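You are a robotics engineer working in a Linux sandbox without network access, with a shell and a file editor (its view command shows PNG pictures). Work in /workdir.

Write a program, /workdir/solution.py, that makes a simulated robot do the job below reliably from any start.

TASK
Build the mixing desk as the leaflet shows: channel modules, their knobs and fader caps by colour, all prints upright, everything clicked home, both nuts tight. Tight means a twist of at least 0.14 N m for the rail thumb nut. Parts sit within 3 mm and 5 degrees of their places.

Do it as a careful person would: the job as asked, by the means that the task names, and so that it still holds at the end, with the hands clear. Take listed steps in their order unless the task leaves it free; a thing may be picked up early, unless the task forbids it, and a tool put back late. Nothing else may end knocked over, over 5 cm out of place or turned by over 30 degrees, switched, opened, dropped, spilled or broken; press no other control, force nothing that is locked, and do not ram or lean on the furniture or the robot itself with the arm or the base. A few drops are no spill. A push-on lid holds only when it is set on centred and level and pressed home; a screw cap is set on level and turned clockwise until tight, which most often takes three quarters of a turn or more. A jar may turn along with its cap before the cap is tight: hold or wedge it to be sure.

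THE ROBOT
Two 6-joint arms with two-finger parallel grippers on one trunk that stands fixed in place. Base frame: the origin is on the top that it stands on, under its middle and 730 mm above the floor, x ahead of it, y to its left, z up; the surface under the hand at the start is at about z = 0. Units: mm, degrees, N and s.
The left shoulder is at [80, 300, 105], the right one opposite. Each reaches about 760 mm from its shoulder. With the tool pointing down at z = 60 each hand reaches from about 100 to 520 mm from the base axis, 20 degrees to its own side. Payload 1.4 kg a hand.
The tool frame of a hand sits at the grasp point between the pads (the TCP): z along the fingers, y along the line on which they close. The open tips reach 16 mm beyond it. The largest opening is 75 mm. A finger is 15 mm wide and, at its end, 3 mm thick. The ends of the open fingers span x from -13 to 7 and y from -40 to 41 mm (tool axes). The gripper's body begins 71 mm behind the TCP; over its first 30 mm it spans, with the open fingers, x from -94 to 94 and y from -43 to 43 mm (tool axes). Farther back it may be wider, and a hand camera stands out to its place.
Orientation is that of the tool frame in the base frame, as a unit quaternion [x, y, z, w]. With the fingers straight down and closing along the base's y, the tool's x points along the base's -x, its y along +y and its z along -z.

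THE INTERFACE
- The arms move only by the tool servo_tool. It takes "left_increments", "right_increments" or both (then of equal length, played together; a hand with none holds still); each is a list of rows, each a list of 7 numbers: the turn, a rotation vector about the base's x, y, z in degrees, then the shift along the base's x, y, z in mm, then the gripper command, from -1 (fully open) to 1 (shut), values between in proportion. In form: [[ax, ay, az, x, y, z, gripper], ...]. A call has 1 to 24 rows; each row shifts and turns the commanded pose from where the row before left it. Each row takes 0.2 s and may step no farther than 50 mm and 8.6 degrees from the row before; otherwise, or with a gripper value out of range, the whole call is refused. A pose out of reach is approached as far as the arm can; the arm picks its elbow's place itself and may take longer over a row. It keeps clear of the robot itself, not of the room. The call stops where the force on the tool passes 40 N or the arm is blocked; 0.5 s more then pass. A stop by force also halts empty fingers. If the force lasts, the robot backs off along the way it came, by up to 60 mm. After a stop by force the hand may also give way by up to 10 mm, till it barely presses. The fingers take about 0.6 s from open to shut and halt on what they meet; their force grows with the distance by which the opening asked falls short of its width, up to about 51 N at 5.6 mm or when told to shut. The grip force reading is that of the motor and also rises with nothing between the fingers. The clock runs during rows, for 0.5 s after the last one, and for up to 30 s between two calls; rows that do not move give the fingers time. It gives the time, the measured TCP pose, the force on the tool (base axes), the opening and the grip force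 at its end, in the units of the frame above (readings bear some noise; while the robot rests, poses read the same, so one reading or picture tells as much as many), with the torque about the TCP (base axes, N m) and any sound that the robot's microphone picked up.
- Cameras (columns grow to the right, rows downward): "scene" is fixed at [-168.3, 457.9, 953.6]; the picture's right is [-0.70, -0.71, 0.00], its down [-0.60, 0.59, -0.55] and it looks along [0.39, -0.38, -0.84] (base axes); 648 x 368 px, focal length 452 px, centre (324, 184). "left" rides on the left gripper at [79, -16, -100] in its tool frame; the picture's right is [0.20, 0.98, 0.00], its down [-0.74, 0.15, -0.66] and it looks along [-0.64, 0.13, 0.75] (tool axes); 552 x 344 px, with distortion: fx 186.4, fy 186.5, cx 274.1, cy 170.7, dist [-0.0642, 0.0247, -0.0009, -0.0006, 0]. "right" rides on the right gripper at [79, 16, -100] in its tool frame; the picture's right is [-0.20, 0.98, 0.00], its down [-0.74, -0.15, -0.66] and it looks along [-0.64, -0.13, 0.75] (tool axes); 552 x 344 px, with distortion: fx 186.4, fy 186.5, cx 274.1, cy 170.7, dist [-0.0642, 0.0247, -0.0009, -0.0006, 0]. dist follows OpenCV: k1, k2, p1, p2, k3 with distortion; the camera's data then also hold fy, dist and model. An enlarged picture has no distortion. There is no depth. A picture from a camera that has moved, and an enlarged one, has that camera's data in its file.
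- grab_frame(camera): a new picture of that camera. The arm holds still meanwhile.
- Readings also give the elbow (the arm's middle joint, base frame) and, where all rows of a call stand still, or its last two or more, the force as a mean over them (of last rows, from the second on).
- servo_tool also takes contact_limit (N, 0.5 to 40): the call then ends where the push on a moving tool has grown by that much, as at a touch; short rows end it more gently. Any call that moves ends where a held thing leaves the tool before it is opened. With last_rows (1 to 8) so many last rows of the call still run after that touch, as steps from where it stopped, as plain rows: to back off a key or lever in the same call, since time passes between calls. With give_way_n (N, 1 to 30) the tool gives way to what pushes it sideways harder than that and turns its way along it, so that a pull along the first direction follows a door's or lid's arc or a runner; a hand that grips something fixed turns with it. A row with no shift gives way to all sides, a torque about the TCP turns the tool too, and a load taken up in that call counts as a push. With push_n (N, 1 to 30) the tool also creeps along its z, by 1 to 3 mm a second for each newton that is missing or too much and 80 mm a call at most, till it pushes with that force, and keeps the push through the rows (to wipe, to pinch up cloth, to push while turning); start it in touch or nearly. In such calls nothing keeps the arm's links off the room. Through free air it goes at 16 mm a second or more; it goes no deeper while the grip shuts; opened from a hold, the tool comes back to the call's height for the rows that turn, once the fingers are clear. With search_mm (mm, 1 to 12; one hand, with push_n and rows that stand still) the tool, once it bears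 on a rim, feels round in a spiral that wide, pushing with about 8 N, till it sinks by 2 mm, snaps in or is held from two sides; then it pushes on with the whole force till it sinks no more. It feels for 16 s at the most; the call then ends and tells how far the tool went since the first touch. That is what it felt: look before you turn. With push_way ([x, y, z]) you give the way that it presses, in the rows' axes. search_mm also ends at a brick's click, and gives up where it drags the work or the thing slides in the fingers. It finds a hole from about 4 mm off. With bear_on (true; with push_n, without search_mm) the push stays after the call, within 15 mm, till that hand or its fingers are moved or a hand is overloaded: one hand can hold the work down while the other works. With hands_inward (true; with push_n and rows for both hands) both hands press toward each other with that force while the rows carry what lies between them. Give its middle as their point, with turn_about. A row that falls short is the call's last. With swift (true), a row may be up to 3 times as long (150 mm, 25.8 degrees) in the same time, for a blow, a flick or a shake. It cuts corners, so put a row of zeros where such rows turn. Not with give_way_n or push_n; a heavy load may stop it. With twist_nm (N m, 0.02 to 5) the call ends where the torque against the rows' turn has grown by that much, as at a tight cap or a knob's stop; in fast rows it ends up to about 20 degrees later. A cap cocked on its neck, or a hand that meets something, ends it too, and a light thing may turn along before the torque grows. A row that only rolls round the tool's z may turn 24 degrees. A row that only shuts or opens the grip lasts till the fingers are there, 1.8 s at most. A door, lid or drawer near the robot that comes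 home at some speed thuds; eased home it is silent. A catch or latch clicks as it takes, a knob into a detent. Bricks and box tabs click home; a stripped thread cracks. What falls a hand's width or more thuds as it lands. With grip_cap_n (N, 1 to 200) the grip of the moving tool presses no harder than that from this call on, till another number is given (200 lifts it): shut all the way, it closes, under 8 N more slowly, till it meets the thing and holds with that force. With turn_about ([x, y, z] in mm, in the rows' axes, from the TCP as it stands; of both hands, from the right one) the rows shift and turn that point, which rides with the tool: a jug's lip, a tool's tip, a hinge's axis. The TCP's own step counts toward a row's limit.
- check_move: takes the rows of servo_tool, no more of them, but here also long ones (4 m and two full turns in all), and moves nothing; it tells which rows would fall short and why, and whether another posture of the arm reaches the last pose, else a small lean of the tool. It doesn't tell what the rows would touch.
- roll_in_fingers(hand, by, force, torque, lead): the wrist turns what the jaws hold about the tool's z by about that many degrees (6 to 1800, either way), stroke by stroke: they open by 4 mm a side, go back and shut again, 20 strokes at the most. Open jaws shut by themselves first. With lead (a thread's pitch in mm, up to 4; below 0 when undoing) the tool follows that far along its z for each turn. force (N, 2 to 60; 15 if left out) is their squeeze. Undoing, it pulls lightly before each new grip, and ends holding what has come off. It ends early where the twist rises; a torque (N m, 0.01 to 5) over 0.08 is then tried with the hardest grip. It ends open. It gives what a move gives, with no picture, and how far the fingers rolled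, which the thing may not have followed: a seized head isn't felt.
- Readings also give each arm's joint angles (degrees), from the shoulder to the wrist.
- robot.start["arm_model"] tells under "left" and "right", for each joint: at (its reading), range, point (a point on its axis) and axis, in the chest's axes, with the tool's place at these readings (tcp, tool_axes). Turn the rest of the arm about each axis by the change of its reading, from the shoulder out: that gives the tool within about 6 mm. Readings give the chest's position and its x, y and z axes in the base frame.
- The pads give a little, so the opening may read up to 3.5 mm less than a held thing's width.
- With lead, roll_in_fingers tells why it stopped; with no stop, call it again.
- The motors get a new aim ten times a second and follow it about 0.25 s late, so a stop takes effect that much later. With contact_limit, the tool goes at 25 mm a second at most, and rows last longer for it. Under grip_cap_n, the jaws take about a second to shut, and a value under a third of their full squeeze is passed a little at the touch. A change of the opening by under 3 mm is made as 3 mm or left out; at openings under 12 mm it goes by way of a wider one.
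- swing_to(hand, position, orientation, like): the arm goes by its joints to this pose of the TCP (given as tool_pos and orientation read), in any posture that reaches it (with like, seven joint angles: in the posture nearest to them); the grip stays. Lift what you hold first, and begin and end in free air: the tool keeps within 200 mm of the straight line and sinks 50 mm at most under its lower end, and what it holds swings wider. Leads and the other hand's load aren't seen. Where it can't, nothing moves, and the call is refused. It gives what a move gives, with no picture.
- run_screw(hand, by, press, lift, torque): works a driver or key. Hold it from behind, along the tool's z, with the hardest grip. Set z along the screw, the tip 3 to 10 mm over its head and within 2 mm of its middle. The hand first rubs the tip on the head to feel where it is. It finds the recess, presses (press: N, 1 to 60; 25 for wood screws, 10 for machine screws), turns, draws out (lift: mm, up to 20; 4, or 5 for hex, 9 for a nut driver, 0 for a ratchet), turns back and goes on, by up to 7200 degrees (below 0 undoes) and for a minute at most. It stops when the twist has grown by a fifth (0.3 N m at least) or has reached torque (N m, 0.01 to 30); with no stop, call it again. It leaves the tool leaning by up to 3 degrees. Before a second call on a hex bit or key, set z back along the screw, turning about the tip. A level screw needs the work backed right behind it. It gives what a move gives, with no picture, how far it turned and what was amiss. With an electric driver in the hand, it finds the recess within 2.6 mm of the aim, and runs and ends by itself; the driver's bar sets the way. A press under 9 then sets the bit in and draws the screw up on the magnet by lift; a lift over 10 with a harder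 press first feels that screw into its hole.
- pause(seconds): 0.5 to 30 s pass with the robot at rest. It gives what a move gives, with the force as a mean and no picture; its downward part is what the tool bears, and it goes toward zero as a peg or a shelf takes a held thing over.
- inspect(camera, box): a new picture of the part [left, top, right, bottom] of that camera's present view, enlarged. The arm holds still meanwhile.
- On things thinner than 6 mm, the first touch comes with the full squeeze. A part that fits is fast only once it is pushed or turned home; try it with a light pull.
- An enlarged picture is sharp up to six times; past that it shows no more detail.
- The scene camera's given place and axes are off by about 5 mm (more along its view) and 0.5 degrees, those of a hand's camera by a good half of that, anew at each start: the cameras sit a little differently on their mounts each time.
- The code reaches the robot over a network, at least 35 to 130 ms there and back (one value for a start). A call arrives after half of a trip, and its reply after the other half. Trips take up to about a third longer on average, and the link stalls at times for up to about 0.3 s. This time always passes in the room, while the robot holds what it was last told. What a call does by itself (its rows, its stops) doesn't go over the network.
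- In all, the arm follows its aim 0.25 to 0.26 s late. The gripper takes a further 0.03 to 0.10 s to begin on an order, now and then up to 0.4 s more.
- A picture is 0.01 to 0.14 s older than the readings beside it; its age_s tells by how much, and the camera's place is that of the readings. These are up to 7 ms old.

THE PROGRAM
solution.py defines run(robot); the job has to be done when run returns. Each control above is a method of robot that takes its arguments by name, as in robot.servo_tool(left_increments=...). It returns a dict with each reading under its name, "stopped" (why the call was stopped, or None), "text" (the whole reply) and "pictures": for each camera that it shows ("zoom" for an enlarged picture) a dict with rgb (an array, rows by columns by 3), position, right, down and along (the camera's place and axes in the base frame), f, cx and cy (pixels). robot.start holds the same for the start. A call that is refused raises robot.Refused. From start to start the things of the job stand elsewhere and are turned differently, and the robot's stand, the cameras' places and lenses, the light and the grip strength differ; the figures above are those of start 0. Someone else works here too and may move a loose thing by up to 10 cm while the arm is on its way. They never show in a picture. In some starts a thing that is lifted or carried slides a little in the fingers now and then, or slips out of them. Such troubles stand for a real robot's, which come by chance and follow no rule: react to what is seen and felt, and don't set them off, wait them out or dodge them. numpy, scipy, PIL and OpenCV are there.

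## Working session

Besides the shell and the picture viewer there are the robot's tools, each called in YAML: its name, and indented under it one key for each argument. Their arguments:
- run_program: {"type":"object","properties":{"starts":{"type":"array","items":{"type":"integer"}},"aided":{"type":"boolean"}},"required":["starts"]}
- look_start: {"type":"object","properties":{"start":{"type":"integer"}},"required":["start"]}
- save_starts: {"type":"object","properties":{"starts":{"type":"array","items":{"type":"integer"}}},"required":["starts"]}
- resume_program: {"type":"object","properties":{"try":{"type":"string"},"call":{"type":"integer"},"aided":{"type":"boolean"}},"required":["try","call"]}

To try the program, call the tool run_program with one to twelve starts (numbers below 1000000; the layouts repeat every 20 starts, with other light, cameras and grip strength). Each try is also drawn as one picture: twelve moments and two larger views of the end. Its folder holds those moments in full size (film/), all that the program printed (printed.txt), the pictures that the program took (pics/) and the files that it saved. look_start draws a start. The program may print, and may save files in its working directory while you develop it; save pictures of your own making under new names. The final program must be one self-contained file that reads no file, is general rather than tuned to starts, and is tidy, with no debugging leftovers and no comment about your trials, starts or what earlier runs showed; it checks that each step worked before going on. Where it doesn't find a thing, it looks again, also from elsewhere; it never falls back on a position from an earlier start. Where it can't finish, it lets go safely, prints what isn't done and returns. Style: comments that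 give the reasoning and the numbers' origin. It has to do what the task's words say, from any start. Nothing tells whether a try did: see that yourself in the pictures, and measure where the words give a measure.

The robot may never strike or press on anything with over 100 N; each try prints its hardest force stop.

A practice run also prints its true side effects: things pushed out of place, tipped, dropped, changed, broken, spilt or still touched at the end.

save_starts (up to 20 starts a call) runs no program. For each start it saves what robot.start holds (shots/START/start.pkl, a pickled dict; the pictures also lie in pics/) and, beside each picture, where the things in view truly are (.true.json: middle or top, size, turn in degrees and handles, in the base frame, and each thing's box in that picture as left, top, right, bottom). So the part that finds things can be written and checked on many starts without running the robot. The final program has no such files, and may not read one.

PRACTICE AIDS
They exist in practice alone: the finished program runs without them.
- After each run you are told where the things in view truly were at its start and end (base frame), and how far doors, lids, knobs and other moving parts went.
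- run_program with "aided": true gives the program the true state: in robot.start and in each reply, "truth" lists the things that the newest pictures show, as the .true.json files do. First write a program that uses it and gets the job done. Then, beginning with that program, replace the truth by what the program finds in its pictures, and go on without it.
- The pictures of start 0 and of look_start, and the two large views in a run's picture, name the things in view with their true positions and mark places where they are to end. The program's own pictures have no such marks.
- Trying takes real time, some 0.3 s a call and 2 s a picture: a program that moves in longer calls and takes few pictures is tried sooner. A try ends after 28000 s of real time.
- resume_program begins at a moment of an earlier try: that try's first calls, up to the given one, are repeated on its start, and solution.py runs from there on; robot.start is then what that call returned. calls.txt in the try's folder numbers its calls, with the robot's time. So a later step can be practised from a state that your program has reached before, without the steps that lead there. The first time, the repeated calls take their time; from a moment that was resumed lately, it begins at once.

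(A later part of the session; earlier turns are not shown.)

```bash
cd /workdir; for d in runs/025_start*; do echo == $d; cat $d/exp.txt; done; wc -l src/*.py; cat solution.py
```

```text
== runs/025_start26
rub 2.5 already [ 0.8 -0.8  0.9]
rub 4 out from [-1.3  0.9 10.5] to [-1.1  1.  10.5] tilt 1.0 F 8.0 [2. 0. 7.] moved [-0.3  0.3  0. ] click 0 
rub 6 out from [-3.2 -1.4 10.5] to [-2.9 -1.1 10.5] tilt 0.6 F 8.0 [ 2. -1.  8.] moved [-0.   0.2 -0. ] click 0 
rub 2.5 out from [-1.7 -2.  10.2] to [-1.4 -1.8 10.1] tilt 1.4 F 8.0 [2. 0. 8.] moved [-0.5  0.7  0. ] click 0 
rub 4 out from [-1.3 -0.8 10.3] to [-1.4 -1.1 10.5] tilt 0.6 F 8.0 [2. 0. 7.] moved [-0.6  1.   0.1] click 0 
rub 6 out from [-1.8 -2.  10.6] to [-1.6 -1.7 10.6] tilt 0.5 F 8.0 [ 2. -0.  7.] moved [-0.3  0.9  0.1] click 0 
rub 2.5 out from [-1.   1.6 10.5] to [-1.1  1.5 10.6] tilt 0.8 F 8.0 [2. 1. 7.] moved [-0.1 -0.5  0.1] click 0 
rub 4 already [ 0.6 -0.6  0.9]
rub 6 out from [-0.7 -2.  10.3] to [-0.6 -1.8 10.4] tilt 0.4 F 8.0 [2. 0. 8.] moved [-0.1  0.2 -0.1] click 0 
rub 2.5 already [ 0.9 -1.   1. ]
rub 4 out from [ 1.1  0.6 10.5] to [ 1.7  0.6 10.5] tilt 0.3 F 10.0 [2. 1. 8.] moved [-0.4  1.1  0.1] click 0 
rub 6 out from [-1.2  0.5 10.3] to [-1.5  0.9 10.6] tilt 1.1 F 9.0 [ 3. -0.  9.] moved [-0.1  0.1  0. ] click 0 
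rub 2.5 out from [-0.6  1.4 10.4] to [-0.4  0.7 10.4] tilt 0.4 F 7.0 [ 2. -1.  4.] moved [-0.1  0.1  0. ] click 0 
rub 4 out from [-0.2  0.8 10.3] to [-0.8  0.2 10.5] tilt 2.1 F 9.0 [2. 0. 7.] moved [-0.2  0.2 -0. ] click 0 
rub 6 out from [-2.3  2.1 10.5] to [-2.1  2.2 10.6] tilt 0.6 F 8.0 [2. 0. 7.] moved [-0.5  0.3  0.1] click 0 
rub 2.5 out from [ 1.  -2.  10.4] to [ 1.  -2.3 10.3] tilt 0.2 F 10.0 [2. 1. 9.] moved [-0.4  0.7  0. ] click 0 
rub 4 out from [-1.7  0.1 10.4] to [-1.7  0.3 10.6] tilt 0.1 F 8.0 [3. 0. 6.] moved [0.  0.1 0.1] click 0 
rub 6 out from [-1.   1.  10.5] to [-0.7  1.  10.5] tilt 0.3 F 8.0 [2. 0. 9.] moved [-0.3 -0.3 -0. ] click 0 
rub 2.5 out from [ 0.9  0.8 10.5] to [ 0.9  0.8 10.6] tilt 1.8 F 7.0 [ 1. -1.  6.] moved [ 0.2 -0.3  0.1] click 0 
rub 4 out from [-1.5  0.1 10.3] to [-1.8  0.1 10.4] tilt 0.2 F 6.0 [ 3. -1.  6.] moved [-0.5  1.3  0. ] click 0 
rub 6 out from [-1.  -1.7 10.3] to [-1.1 -1.7 10.2] tilt 0.8 F 8.0 [ 2.  1. 10.] moved [ 0.  -0.  -0.5] click 0 
search 3 out from [-0.   1.  10.4] to [-0.7  1.7 10.6] tilt 1.6 F 9.0 [ 1. -1.  9.] moved [0.4 0.1 0.1] click 0 right joints allow a turn about the tool's z of: [100.0, -140.0] | the right tool went since the first touch: [-0.1, 0.5, 0.0]
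search 3 out from [-1.2  0.8 10.3] to [-1.6  1.3 10.6] tilt 0.4 F 8.0 [ 1. -1.  8.] moved [-0.3  2.3 -0.1] click 0 right joints allow a turn about the tool's z of: [100.0, -140.0] | the right tool went since the first touch: [0.0, 0.6, 0.0]
search 3 out from [-1.7  1.7 10.2] to [-2.4  1.9 10.5] tilt 1.2 F 7.0 [-1. -1.  7.] moved [-0.   1.9 -0.5] click 0 right joints allow a turn about the tool's z of: [100.0, -140.0] | the right tool went since the first touch: [0.1, 0.5, -0.1]
search 3 out from [-0.6  1.3 10.4] to [-1.1  1.4 10.5] tilt 2.1 F 7.0 [-2. -1.  8.] moved [ 0.4  0.8 -0.6] click 0 right joints allow a turn about the tool's z of: [100.0, -140.0] | the right tool went since the first touch: [0.0, 0.5, 0.0]
== runs/025_start29
rub 2.5 out from [ 0.8  2.  10.5] to [ 0.9  2.  10.6] tilt 0.5 F 9.0 [ 0. -1.  7.] moved [ 0.3  0.2 -0.1] click 0 
rub 4 out from [ 0.3 -1.5 10.6] to [ 0.4 -1.5 10.7] tilt 0.5 F 6.0 [ 1. -2.  6.] moved [0.5 0.9 0.2] click 0 
rub 6 IN from [-1.5  0.  10.6] to [0.2 0.  0.8] tilt 0.8 F 7.0 [ 1. -2.  0.] moved [ 1.3 -0.5 -3.7] click 0 
rub 2.5 out from [-0.3  1.2 10.4] to [-0.1  1.4 10.7] tilt 0.2 F 8.0 [-0. -2.  6.] moved [ 0.4  0.1 -0. ] click 0 
rub 4 out from [ 1.9 -0.7 10.5] to [ 2.  -0.5 10.5] tilt 0.4 F 9.0 [ 0. -2.  7.] moved [0.3 0.4 0. ] click 0 
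rub 6 IN from [-1.8 -0.3 10.7] to [ 0.4 -0.4  1.1] tilt 1.0 F 7.0 [ 1. -2. -0.] moved [ 1.9  0.2 -2.3] click 0 
rub 2.5 out from [-1.9 -0.2 10.7] to [-1.8 -0.2 10.8] tilt 0.7 F 7.0 [ 0. -1.  7.] moved [ 0.3  0.2 -0. ] click 0 
rub 4 out from [-0.   2.4 10.6] to [ 0.5  2.9 10.7] tilt 0.6 F 9.0 [-1. -2.  7.] moved [ 0.3  0.1 -0.1] click 0 
rub 6 IN from [-0.7  1.1 10.6] to [0.4 0.  0.9] tilt 0.4 F 8.0 [ 1. -1.  1.] moved [ 0.1 -1.6 -4.9] click 0 
rub 2.5 out from [-2.   0.2 10.6] to [-2.   0.1 10.6] tilt 0.5 F 7.0 [-1. -1.  7.] moved [ 0.3  0.3 -0.1] click 0 
rub 4 already [ 0.6 -0.1  0.8]
rub 6 out from [ 1.8  1.5 10.5] to [ 1.8  1.6 10.6] tilt 0.2 F 10.0 [-0. -2.  9.] moved [ 0.  -0.1  0. ] click 0 
rub 2.5 out from [-1.7  0.8 10.6] to [-0.9  0.9 10.9] tilt 1.3 F 6.0 [ 1. -1.  7.] moved [ 0.7  0.7 -0.2] click 0 
rub 4 IN from [-1.2 -0.3 10.5] to [ 0.9 -0.1  1. ] tilt 1.8 F 8.0 [-1.  0. -2.] moved [ 1.2 -0.2 -4.6] click 0 
rub 6 out from [ 0.8  1.3 10.5] to [ 1.1  1.3 10.7] tilt 0.6 F 9.0 [ 0. -1.  9.] moved [ 0.3 -0.  -0. ] click 0 
rub 2.5 out from [-0.3  2.1 10.6] to [-0.   2.  10.7] tilt 0.4 F 8.0 [ 0. -3.  9.] moved [ 0.1  0.1 -0. ] click 0 
rub 4 out from [-1.   1.4 10.6] to [-0.9  1.5 10.7] tilt 0.5 F 6.0 [-0. -2.  8.] moved [ 0.7  0.8 -0. ] click 0 
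rub 6 already [ 0.2 -0.1  0.9]
rub 2.5 out from [-1.4 -1.8 10.5] to [-1.4 -1.7 10.7] tilt 0.5 F 8.0 [ 0. -1.  8.] moved [ 0.4  0.5 -0.1] click 0 
rub 4 out from [-1.1  0.8 10.6] to [-0.7  0.8 10.8] tilt 1.3 F 7.0 [-1. -2.  6.] moved [0.7 0.6 0.1] click 0 
rub 6 out from [-0.7  1.6 10.5] to [ 0.2  1.9 10.6] tilt 0.4 F 6.0 [ 1. -2.  6.] moved [ 0.9 -0.1  0.2] click 0 
search 3 already [ 0.6 -0.1  1. ]
search 3 out from [ 0.3  2.9 10.7] to [ 1.1  3.1 10.5] tilt 0.8 F 7.0 [-1. -2. 10.] moved [ 0.6  2.1 -0.6] click 0 left joints allow a turn about the tool's z of: [10.0, -230.0] | the left tool went since the first touch: [0.4, 0.3, -0.1]
search 3 out from [-2.2  0.4 10.7] to [-1.4  0.5 10.6] tilt 1.9 F 7.0 [-2. -0.  9.] moved [ 0.4  0.8 -0.7] click 0 left joints allow a turn about the tool's z of: [10.0, -230.0] | the left tool went since the first touch: [0.2, 0.1, -0.1]
search 3 IN from [-1.  -0.9 10.5] to [ 0.7 -0.1  1. ] tilt 0.6 F 8.0 [-0. -1.  1.] moved [ 0.7  0.1 -8.5] click 0 left joints allow a turn about the tool's z of: [10.0, -230.0] | the left tool went since the first touch: [1.3, 0.7, -9.4] | stopped in row 2 (left hand): it sank and bears again, or is held from two sides; the commanded pose is now the measured one
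search 3 out from [ 2.1 -0.3 10.4] to [ 2.8 -0.1 10.5] tilt 0.7 F 7.0 [-1.  2.  7.] moved [-0.2 -1.2 -0.8] click 0 left joints allow a turn about the tool's z of: [10.0, -230.0] | the left tool went since the first touch: [0.5, -0.1, 0.0]
== runs/025_start33
rub 2.5 out from [ 1.   1.3 11. ] to [ 1.2  1.4 11. ] tilt 0.4 F 8.0 [ 1. -1.  6.] moved [-0.   0.3  0.3] click 0 
rub 4 out from [ 1.  1. 11.] to [ 0.6  1.1 10.9] tilt 0.3 F 7.0 [ 1. -2. 10.] moved [-0.5  0.5 -0.1] click 0 
rub 6 IN from [-0.4  0.6  9.9] to [-0.2  0.2  1.5] tilt 0.6 F 7.0 [2. 0. 0.] moved [-0.  -0.1 -2. ] click 0 
rub 2.5 out from [-1.2 -2.8 11. ] to [-1.6 -2.9 10.8] tilt 0.8 F 7.0 [-1. -1.  8.] moved [ 0.4 -0.5 -0.3] click 0 
rub 4 out from [ 1.4 -1.7 10.9] to [ 1.5 -1.5 10.9] tilt 0.4 F 7.0 [ 1. -0.  6.] moved [ 0.1 -0.  -0.1] click 0 
rub 6 out from [-0.7  1.9 11.1] to [-1.5  3.5 11. ] tilt 1.8 F 8.0 [ 1. -1.  6.] moved [-0.2  1.3  0.1] click 0 
rub 2.5 out from [-1.2 -1.5 10.7] to [-1.4 -1.4 10.6] tilt 0.5 F 6.0 [-1. -0.  4.] moved [ 0.2 -0.  -0.4] click 0 
rub 4 out from [-1.1 -2.  10.9] to [-0.9 -1.8 10.9] tilt 0.5 F 10.0 [ 1. -2.  9.] moved [ 0.2  0.2 -0.1] click 0 
rub 6 IN from [-0.9 -1.7 10.8] to [-0.6  0.1  1.5] tilt 0.1 F 6.0 [-2. -0. -1.] moved [ 0.7  1.6 -2.6] click 0 
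rub 2.5 out from [-1.1 -2.7 11. ] to [-1.  -2.6 10.9] tilt 0.7 F 6.0 [ 0. -3.  7.] moved [-0.3  0.5 -0.3] click 0 
rub 4 IN from [-0.2  1.2 10.6] to [-0.4  0.3  1.4] tilt 0.4 F 9.0 [2. 1. 1.] moved [ 0.2 -1.8 -2.5] click 0 
rub 6 out from [-0.7  1.7 10.7] to [-0.2  1.9 10.9] tilt 0.3 F 7.0 [ 1. -1.  6.] moved [0.  0.2 0. ] click 0 
rub 2.5 out from [ 1.6  0.6 10.8] to [ 1.5  0.7 10.9] tilt 1.1 F 9.0 [ 0. -2.  9.] moved [ 0.3 -0.4 -0.2] click 0 
rub 4 out from [ 0.3  2.2 10.9] to [ 0.3  2.5 10.9] tilt 0.7 F 6.0 [1. 0. 5.] moved [ 0.1 -0.   0.1] click 0 
rub 6 out from [ 0.3 -2.  10.8] to [ 0.4 -1.2 10.8] tilt 0.5 F 7.0 [ 0. -2.  7.] moved [-0.   1.1 -0.1] click 0 
rub 2.5 out from [-0.5 -2.6 10.8] to [-0.7 -2.4 10.9] tilt 0.2 F 9.0 [ 1. -1.  6.] moved [-0.   0.   0.1] click 0 
rub 4 out from [-0.8 -2.1 10.7] to [-0.6 -1.9 10.7] tilt 0.7 F 9.0 [ 1. -2. 10.] moved [ 0.1 -0.1 -0.2] click 0 
rub 6 out from [ 0.9 -1.3 10.8] to [ 1.2 -0.7 11. ] tilt 0.6 F 8.0 [ 1. -2. 10.] moved [ 0.   0.1 -0.2] click 0 
rub 2.5 out from [-0.7  0.9 10.3] to [-0.3  0.8 10.1] tilt 0.4 F 7.0 [ 0. -3.  9.] moved [-0.1  0.1 -0.2] click 0 
rub 4 out from [-2.4  0.2 10.8] to [-2.5  0.4 10.9] tilt 0.6 F 7.0 [ 1. -1.  8.] moved [-0.7  0.6 -0.1] click 0 
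rub 6 already [-0.8  0.2  1.2]
search 3 out from [ 0.9  1.6 10.9] to [ 1.2  1.9 10.9] tilt 1.6 F 8.0 [ 1. -0.  9.] moved [ 1.6 -1.8 -0.2] click 0 right joints allow a turn about the tool's z of: [10.0, -220.0] | the right tool went since the first touch: [0.2, 0.0, 0.0]
search 3 already [-0.2  0.3  1.4]
search 3 out from [ 1.4 -0.6 10.9] to [ 1.6  0.  10.9] tilt 2.0 F 6.0 [1. 1. 7.] moved [ 1.3 -1.7 -0.6] click 0 right joints allow a turn about the tool's z of: [10.0, -220.0] | the right tool went since the first touch: [0.2, 0.0, -0.1]
   218 src/10_geometry.py
   148 src/20_shapes.py
   264 src/30_vision.py
    74 src/35_room.py
   337 src/40_arm.py
   256 src/45_parts.py
   211 src/50_bench.py
   187 src/55_blobs.py
   200 src/60_planner.py
   371 src/70_job.py
  2266 total
import sys;sys.path.insert(0,'/workdir/dev')
from tracer import *
def run(robot):
    s=Job(Proxy(robot));s.find_desk();s.calibrate(s.arms[0]);s.calibrate(s.arms[1])
    p=[x for x in s.parts if x.name=='phones knob'][0]
    s.survey([p,s.parts[-3]],np.array([-40,-250,0.]),(60,100));s.find(p)
    s.pick(p,0);arm=s.arm
    cost,tools=s.seating(arm,s.room(arm,but=p),p,Holds(inv(s.held)[None],np.array([s.width]),None))
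    seat=tools[0]@s.held;s.go(arm,arm.joints(at(0,0,p.lift)@tools[0]),but=p);rim=place(seat)[2]+p.entry
    rng=np.random.default_rng(int(time.time()*1000)%1000);out=open('exp.txt','w',buffering=1)
    for k,(how,r) in enumerate([('rub',2.5),('rub',4),('rub',6)]*7+[('search',3)]*6):
        if time.time()-T0>1000: break
        off=1.6*turn(Z,rng.uniform(0,360))[:3,0];c=arm.clicks
        s.set_on(p,at(off)@seat);s.press(TOUCH-1,c);T,_=s.locate(p);a=place(T)-place(seat);f0=arm.force.copy();t0=place(arm.tool);txt=''
        if place(T)[2]>rim-2.5:
            if how=='rub': s.rub(r)
            else:
                rep=arm.robot.servo_tool(**{arm.name+'_increments':[[0,0,0,0,0,0,1]]*2},search_mm=r,push_n=7,push_way=[0,0,-1]);arm.note(rep);txt=' | '.join(l for l in rep['text'].splitlines() if not l.startswith(('left_','right_','chest','time')))[:300]
            f1=arm.force.copy();d=place(arm.tool)-t0;s.press(TOUCH-1,c);T,_=s.locate(p)
            print(how,r,'IN' if place(T)[2]<rim-2.5 else 'out','from',r1(a),'to',r1(place(T)-place(seat)),'tilt',tilt(T),'F',f0[2].round(),f1.round(),'moved',r1(d),'click',arm.clicks-c,txt,file=out)
        else: print(how,r,'already',r1(a),file=out)
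        try: s.ease(rim+HOVER-place(T)[2])
        except Setback as e: print(e,file=out)
        if arm.opening<15: break
```

```bash
cd /workdir; wc /tmp/dry.txt; head -c 3000 /tmp/dry.txt
```

```text
  86  391 2507 /tmp/dry.txt
023_start0 17s
  yellow knob: R9.1/30 PUT 16 L0.0/0 S0 
  green knob: R7.9/47 S40 
  battery: R8.3/27 PUT 33 L2.3/38 S20 v302
  meter: R0.2/10 S10 v203
  aerial: R6.6/40 S40 v12
023_start1 8s
  battery: R1.6/23 S20 v45
  meter: R3.4/0 S0 v324
  aerial: R2.9/30 S30 v135
023_start11 16s
  yellow knob: R8.9/30 PUT 16 L0.0/0 S0 
  battery: R7.8/10 PUT 33 L1.4/34 S10 v293
  meter: R0.3/10 S10 v202
  aerial: R5.6/40 S40 v12
023_start14 9s
  battery: R10.4/30 PUT 32 R1.2/33 S0 v148
  meter: R5.7/40 PUT 23 R0.3/13 S10 v184
  aerial: R0.6/10 S10 v249
023_start18 10s
  battery: R12.5/40 PUT 32 R2.3/34 S10 v228
  meter: R0.0/0 S0 v191
  aerial: R2.9/30 S30 v135
023_start6 8s
  battery: R3.6/20 S20 v300
  meter: R0.5/10 S10 v145
  aerial: R3.0/30 S30 v140
024_start22 12s
  red knob: R17.2/21 PUT 97 R11.3/40 S50 
  yellow fader cap: L11.9/30 S60 
  battery: R2.6/32 S30 v56
  meter: R0.3/10 S10 v200
  aerial: R3.1/30 S30 v186
024_start23 12s
  green module: L12.7/7 PUT 48 R2.9/34 S10 
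  blue knob: R14.2/25 PUT 97 R8.9/40 S50 
  battery: R1.5/22 S20 v46
  meter: R0.0/0 S0 v194
  aerial: R2.9/30 S30 v140
024_start25 16s
  battery: R13.6/0 PUT 41 L2.6/13 S20 v356
  meter: R0.4/10 S10 v193
  aerial: R6.2/40 S40 v14
024_start27 19s
  green knob: L13.5/0 PUT 89 L10.4/52 S40 
  red fader cap: L4.9/7 PUT 7 L0.0/0 S0 
  battery: R3.9/30 S30 v63
  meter: R5.6/27 PUT 23 R0.3/13 S10 v350
  aerial: L7.7/40 S40 v159
024_start28 16s
  green module: L13.2/4 PUT 48 L4.1/38 S20 
  yellow knob: R10.7/20 PUT 24 R0.2/0 S0 
  battery: R1.0/13 S20 v42
  meter: R0.0/0 S0 v186
  aerial: R2.7/30 S30 v137
024_start29 17s
  green module: L11.5/9 PUT 48 L2.3/32 S0 
  red knob: R9.0/30 PUT 15 L0.0/0 S0 
  battery: R9.4/20 PUT 32 L1.2/33 S0 v174
  meter: R2.3/30 S30 v319
  aerial: L4.9/40 S40 v155
024_start32 14s
  yellow fader cap: L10.2/20 PUT 24 L0.0/0 S0 
  battery: R4.3/30 S30 v56
  meter: R0.3/10 S10 v351
  aerial: L6.6/40 S40 v162
024_start33 13s
  battery: R8.3/51 S40 v96
  meter: R2.0/30 S30 v273
  aerial: R7.2/40 S40 v12
024_start35 11s
  battery: R13.8/10 PUT 40 R2.6/38 S20 v45
  meter: R0.0/0 S0 v194
  aerial: R2.7/30 S30 v140
024_start36 18s
  red knob: R15.2/20 PUT 98 L8.3/40 S50 
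  battery: R14.6/20 PUT 40 R2.6/38 S20 v41
  meter: R1.2/23 S0 v307
  aerial: R2.7/30 S30 v136
024_start44 22s
  rail: L14.9/0 PUT 32 L0.6/10 S10 
  left nut: R4.6/30 S30 str15
  green knob: R19.8/30 PUT 106 L10.8/52 S40 
  battery: R11.8/20 PUT 33 L2.8/34 S10 v161
  meter: R0.2/10 S10 v204
  aerial: R7.7/40 S40 v12
```

```bash
cd /workdir; cat src/70_job.py
```

```text
# --------------------------------------------------------------------------
# Picking, fitting and putting down
# --------------------------------------------------------------------------

# How far a part may sit off its expected place in the fingers (tool axes): as it is
# taken, and once it has slid. It cannot leave the plane between the pads.
SNUG, SLID = leeway((1, 2, 1), (1, 0.8, 1)), leeway((2, 10, 2), (5, 1, 5))
# The joints' friction shows as up to FRICTION (N), so TOUCH is a sure sign of contact.
# Push fits take up to 30 N; at 40 N the robot would back off. PROBE is enough to get a
# part well into its hole. The arm gives 1 mm to STIFFNESS.
FRICTION, TOUCH, PROBE, FIRM, STIFFNESS = 3.0, 7.0, 13.0, 31.0, 1.7
# A part is lined up this far above its seat's rim.
HOVER = 3.0
# Where to aim (mm off the seat) at each try to get a part in.
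AIMS = [(0, 0), (0, 0), (0, 0), (0.8, 0), (-0.8, 0), (0, 0.8), (0, -0.8)]
# The twist (N m) to give a nut. The job asks for 0.14, friction adds up to 0.1 to the
# reading, and the fingers would slip at 0.5. It grows by 0.04 in a step of a stroke.
WRENCH, STROKE_STEP = 0.3, 12
# How often a part is taken up before the job is given up.
GOES = 12


class Job(Planner):
    """Builds the desk. While a part is held, self.arm is the arm that holds it."""

    def __init__(self, robot):
        super().__init__(robot, kit())
        self.refused = robot.Refused
        self.width = self.taken = self.leeway = self.held = self.clicks = self.lifted = None

    def pick(self, part, whim):
        """Look at the part from just above, since it may have been moved, and take it."""
        for _ in range(3):
            (_, arm, tool, width, direct), before = self.choose(part, whim), part.T
            arm.span = open_for(width)
            self.go(arm, arm.joints(backed(tool, way_out(part, inv(before) @ tool))))
            if not self.inspect(arm, part):
                raise Setback("it is no longer where it was")
            step = step_of(part.T @ inv(before), part.middle)
            if norm(step[:3]) < 5 and norm(step[3:]) < 3:
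                break
        else:
            raise Setback("its place stays unclear")
        tool = part.T @ inv(before) @ tool
        self.reach(arm, tool, way_out(part, inv(part.T) @ tool))
        # The fingers will push the part to their middle.
        taken = inv(arm.tool) @ part.T
        self.taken = self.held = at(0, place(inv(tool) @ part.T)[1] - place(taken)[1], 0) @ taken
        self.arm, self.width, self.leeway, self.clicks = arm, width, SNUG, arm.clicks
        self.lifted = False
        arm.grip(0)
        self.check_grip()
        self.lifted = True
        arm.lower(-part.lift)
        self.look_at_load(part, arm.look(self.things(but=part), place(arm.tool @ self.held),
                                         part.shape.radius + 15))
        return direct

    def reach(self, arm, tool, distance):
        """Come in along the fingers, lined up before their tips pass the part."""
        arm.settle(backed(tool, distance - 3), 2.0)
        arm.glide(tool)
        arm.settle(tool, 1.2)

    def check_grip(self):
        # The pads give, so that the opening reads up to 3.5 mm less than the width.
        if not -4 < self.arm.opening - self.width < 2.5:
            raise Setback("it is not between the fingers as it should be")

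    def look_at_load(self, part, view):
        """See how the part sits in the fingers."""
        self.check_grip()
        tool = self.arm.tool
        axes = np.kron(np.eye(2), tool[:3, :3])
        found = fit([(part.shape, tool @ self.taken)], view, axes @ self.leeway)
        if found.score < part.least_score + 0.15:
            slid = fit([(part.shape, tool @ self.taken)], view, axes @ SLID)
            if slid.score > found.score + 0.1:
                found, self.taken, self.leeway = slid, inv(tool) @ slid.T, 2 * SNUG
        if found.score < part.least_score - 0.15:
            raise Setback("it is not to be seen between the fingers")
        self.held = inv(tool) @ found.T
        self.arm.load = balls(apply(self.held, part.skin[::3]), 2)
        return found

    def look_at_desk(self, arm, view, loose):
        """Fit the desk with the parts whose cards have clicked into it. Where little of it is
        to be made out, the calibration has to do."""
        fixed = [p for p in self.parts if p.done and isinstance(p, (Module, Battery, Meter))]
        view.blockers += [(p.shape, p.T) for p in self.parts
                          if p.T is not None and p not in (*fixed, loose)]
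        desk = fit([(DESK, HERE), *((p.shape, p.seat) for p in fixed)], view, arm.spread(),
                   np.zeros(3))
        return desk if merit(desk) > 15 else desk._replace(T=HERE, information=np.zeros((6, 6)))

    def locate(self, part):
        """Where the held part is on the desk, from one picture that shows both."""
        arm = self.arm
        view = arm.look([], apply(arm.tool @ self.held, part.shape.centre), 75)
        load = self.look_at_load(part, view)
        view.blockers.append((part.shape, load.T))
        arm.anchor(view, self.look_at_desk(arm, view, part))
        return arm.tool @ self.held, load.covariance

    def set_on(self, part, seat):
        """Line the part up above a seat by pictures, then move it just past the rim.

        Each move errs by about 0.6 mm and the seats forgive about 1.4 mm, so
        there is no use in lining up more finely than to a millimetre.
        """
        above = at(0, 0, part.entry + HOVER) @ seat
        for round_ in range(8):
            T, _ = self.locate(part)
            off = apply(T, part.feet) - apply(above, part.feet)
            if (norm(off[:, :2]).max() < 0.9 + 0.05 * round_ and abs(off[:, 2]).max() < 2
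                    and angle_between(T[:3, 2], Z) < 1.5):
                break
            self.arm.glide(above @ inv(self.held), gain=0.9)
        self.arm.glide(at(0, 0, -HOVER - 2) @ above @ inv(self.held), gain=0.9)

    def press(self, limit, clicks):
        """Go down in short steps till a new click is heard or the part pushes back with that
        force. The hand gives way to what pushes it aside, lest the part jam."""
        arm = self.arm
        for _ in range(20):
            if arm.clicks > clicks or arm.force[2] > limit:
                break
            aside = arm.force[:2] - np.clip(arm.force[:2], -FRICTION, FRICTION)
            down = min(1.5 + (limit - arm.force[2]) / 4, 5)
            arm.glide(at(aside / STIFFNESS / 2, -down) @ arm.tool)
        return arm.clicks > clicks

    def rub(self, radius):
        """Keep up the push and circle outwards, so that a part on a rim drops into its hole."""
        arm, share = self.arm, np.r_[0:1:22j, 0]
        offsets = radius * np.sqrt(share)[:, None] * turn(Z, 50 * np.arange(23))[:, :3, 0]
        q = arm.joints(np.array([at(offset) @ arm.tool for offset in offsets]))
        arm.play(arm.aim + q[1:] - q[0])

    def ease(self, more=0):
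        """Take back the push, so that the hand does not spring down when it opens."""
        self.arm.lower(-max(self.arm.force[2], 0) / STIFFNESS - more)

    def touched(self, part, T, doubt, height):
        """The part rests on a rim of known height. That tells its distance from the camera,
        which the pictures leave in doubt."""
        step, _ = heighten(doubt + 1e-3 * np.eye(6), Z, height - place(T)[2], 0.3)
        T = nudge(step, apply(T, part.shape.centre)) @ T
        self.taken, self.leeway = inv(self.arm.tool) @ T, SNUG / 3

    def insert(self, part, seat):
        """Feel the part into its seat, then push it home."""
        rim, clicks = place(seat)[2] + part.entry, self.clicks
        for aim in AIMS:
            self.set_on(part, at(aim, 0) @ seat)
            if self.press(PROBE if part.snaps else TOUCH, clicks):
                return
            T, doubt = self.locate(part)
            if place(T)[2] < rim - 2.5:
                if part.snaps:
                    self.press(FIRM, clicks)
                return
            self.touched(part, T, doubt, rim)
            self.ease(HOVER)
        raise Setback("it does not go in")

    def let_go(self, part):
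        """Open and draw back along the fingers."""
        arm, part.T = self.arm, self.arm.tool @ self.held
        self.arm, arm.load = None, arm.load[:0]
        arm.grip(open_for(self.width))
        arm.glide(backed(arm.tool, way_out(part, inv(self.held))))

    def find_on_desk(self, arm, part):
        """Fit a part that should be in its seat, against the desk in the same picture."""
        view = arm.look([], part.middle, 75)
        robot = list(view.blockers)
        view.blockers.append((part.shape, part.T))
        desk = self.look_at_desk(arm, view, part)
        view.blockers = robot + [(shape, desk.T @ T) for shape, T in self.things(but=part)]
        found = fit([(part.shape, desk.T @ part.T)], view, leeway(2, 1.5))
        arm.learn(view, desk)
        arm.anchor(view, desk)
        return found._replace(T=inv(desk.T) @ found.T)

    def near_seat(self, arm, part, rise=0):
        """Whether a picture shows it in its seat, or up to a rise above, as well as the job asks."""
        found = self.find_on_desk(arm, part)
        off = apply(found.T, part.shape.centre) - apply(part.seat, part.shape.centre)
        return (found.score > part.least_score - 0.15 and norm(off[:2]) < 2.5
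                and -3 < off[2] < 2 + rise and angle_between(found.T[:3, 2], Z) < 5)

    def seat(self, part, tool):
        arm, seat = self.arm, part.seat @ inv(part.goal) @ tool @ self.held
        self.go(arm, arm.joints(at(0, 0, part.lift - 3) @ tool), but=part)
        self.insert(part, seat)
        self.ease()
        self.let_go(part)
        part.T = at(0, 0, part.thread) @ seat
        # A click is surer than a picture, and what has clicked must not be pulled at.
        if not self.near_seat(arm, part, part.thread) and arm.clicks == self.clicks:
            raise Setback("it does not sit in its seat")
        part.seated, part.done = True, not part.thread
        self.furnish()

    def put_down(self, part, tool):
        arm = self.arm
        self.go(arm, arm.joints(at(0, 0, part.lift) @ tool), but=part)
        arm.glide(at(0, 0, 2) @ tool)
        self.set_down(part)

    def set_down(self, part):
        """Lower the hand till it or the part touches, and let go."""
        self.press(TOUCH - 2, np.inf)
        self.ease(1)
        self.let_go(part)
        part.forget()
        part.layovers += 1

    def carry(self, part, direct, whim=0):
        """Take the held part to its seat, or to a place where it can be held better."""
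        arm, hold = self.arm, inv(self.held)
        cost, tools = self.seating(arm, self.room(arm, but=part), part,
                                   Holds(hold[None], np.array([self.width]), None))
        if not (direct and np.isfinite(cost[0])):
            detour = self.layover(arm, part, hold, self.width, *self.outlook(part, 0))
            if detour.cost < cost[0] + whim:
                return self.put_down(part, detour.tool)
        if not np.isfinite(cost[0] + whim):
            raise Setback("there is no place to take it to")
        self.seat(part, tools[0])

    # The nuts

    def stroke(self, part):
        """The arm and the tool's poses for the longest easy clockwise turn of a nut."""
        holds = part.holds.T[part.holds.cost == 0]
        # Held at this height, the pads are on the knurl all the way down the thread.
        tools = at(0, 0, 2.5) @ part.seat @ turn(Z, np.arange(0, -360, -STROKE_STEP)) @ holds[:, None]
        offers = []
        for arm in self.arms:
            cost = self.posture_cost(arm, tools)
            able = np.isfinite(cost)
            cost[able] += self.crowding(arm, self.room(arm, but=part), tools[able],
                                        np.full(able.sum(), part.holds.width[0]))
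            way_in = self.posture_cost(arm, backed(tools, BACK))
            for hold, first in np.argwhere(np.isfinite(way_in)):
                run = np.roll(np.arange(cost.shape[1]), -first)
                run = run[:np.argmin(np.r_[cost[hold, run] < 4, False])]
                if len(run) > 3:
                    offers.append((len(run) - 2 * cost[hold, run].mean(), arm, tools[hold, run]))
        if not offers:
            raise Setback("no hand can turn it")
        return max(offers, key=lambda offer: offer[0])[1:]

    def wind(self, arm, path):
        """Turn through joint angles; from where the twist rises go on in short steps, reading
        it at rest. Returns whether it has reached WRENCH."""
        with contextlib.suppress(Setback):
            arm.play(path, swift=True, twist_nm=0.15)
        left = path[np.argmin(norm(path - arm.q)) + 1:]
        for q in left:
            if arm.torque[2] > WRENCH or norm(arm.force) > 20:
                break
            arm.play([q], rest=3, swift=True)
        return arm.torque[2] > WRENCH

    def tighten(self, part):
        """Run a nut down its thread stroke by stroke, till it is tight on the rail."""
        arm, tools = self.stroke(part)
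        opening = open_for(part.holds.width[0])
        arm.span = opening
        self.go(arm, arm.joints(backed(tools[0], BACK)))
        if not self.near_seat(arm, part, part.thread):
            part.seated = False
            raise Setback("it is not on its stud")
        self.reach(arm, tools[0], BACK)
        # Sinking by more than the pitch gives a light push, so that the thread takes.
        sunk = tools.copy()
        sunk[:, 2, 3] -= np.linspace(1, 2.5, len(tools))
        forth, back = arm.joints(sunk), arm.joints(tools[::-1])
        tight = False
        # The thread is some seven turns long.
        for _ in range(10 * 360 // (STROKE_STEP * (len(tools) - 1))):
            arm.grip(0)
            tight = arm.opening > 15 and self.wind(arm, forth)
            arm.grip(opening)
            arm.play(back[np.argmin(norm(back - arm.q)):], swift=True)
            if tight:
                break
        arm.glide(backed(tools[0], BACK))
        part.T = part.seat if tight else part.T
        part.done = tight and self.near_seat(arm, part)
        if not part.done:
            raise Setback("it does not come tight on the rail")

    # The whole job

    def recover(self, part):
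        """After a setback: get rid of what is held without dropping it, and draw back."""
        arm = self.arm
        if arm and arm.opening > 4 and self.lifted and arm.clicks == self.clicks:
            with contextlib.suppress(Setback):
                if place(arm.tool @ self.held)[2] < place(part.goal)[2] + part.lift - 8:
                    arm.lower(-part.lift)
                self.carry(part, False, np.inf)
            if self.arm:
                with contextlib.suppress(Setback):
                    self.set_down(part)
        with contextlib.suppress(Setback):
            if self.arm:
                self.let_go(part)
            for arm in self.arms:
                if not self.parked(arm) and place(arm.tool)[2] < 60:
                    arm.grip(max(arm.span, arm.opening + 6))
                    arm.glide(backed(arm.tool, 20))
        if not part.seated:
            part.forget()

    def fit_part(self, part, whim):
        """One go at a part."""
        if not part.seated:
            self.find(part)
            if whim:
                # What seems to be in the way may have been moved, or misread.
                for near in [p for p in self.parts if p.T is not None and not p.seated
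                             and norm(p.middle - part.middle) < 80]:
                    self.confirm(near, 1)
                self.find(part)
            self.carry(part, self.pick(part, whim))
        if part.seated and not part.done:
            self.tighten(part)

    def build(self):
        self.find_desk()
        for arm in self.arms:
            self.calibrate(arm)
        self.survey(self.parts, np.zeros(3), (300, 500))
        for part in self.parts:
            self.confirm(part)
        self.assemble()

    def assemble(self):
        for part in self.parts:
            setbacks = 0
            for _ in range(GOES):
                if part.done:
                    break
                try:
                    self.fit_part(part, 0.7 * max(setbacks - 1, 0))
                except (Setback, self.refused) as why:
                    print(f"{part.name}: {why}")
                    setbacks += 1
                    self.recover(part)
            if not part.done:
                raise Setback(f"the {part.name} could not be fitted")


def run(robot):
    job = Job(robot)
    try:
        job.build()
    except Setback as why:
        print(f"Giving up: {why}")
    for arm in job.arms:
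        with contextlib.suppress(Setback):
            job.park(arm)
    left = [part.name for part in job.parts if not part.done]
    print(f"Not done: {', '.join(left)}" if left else "The desk is built.")
```

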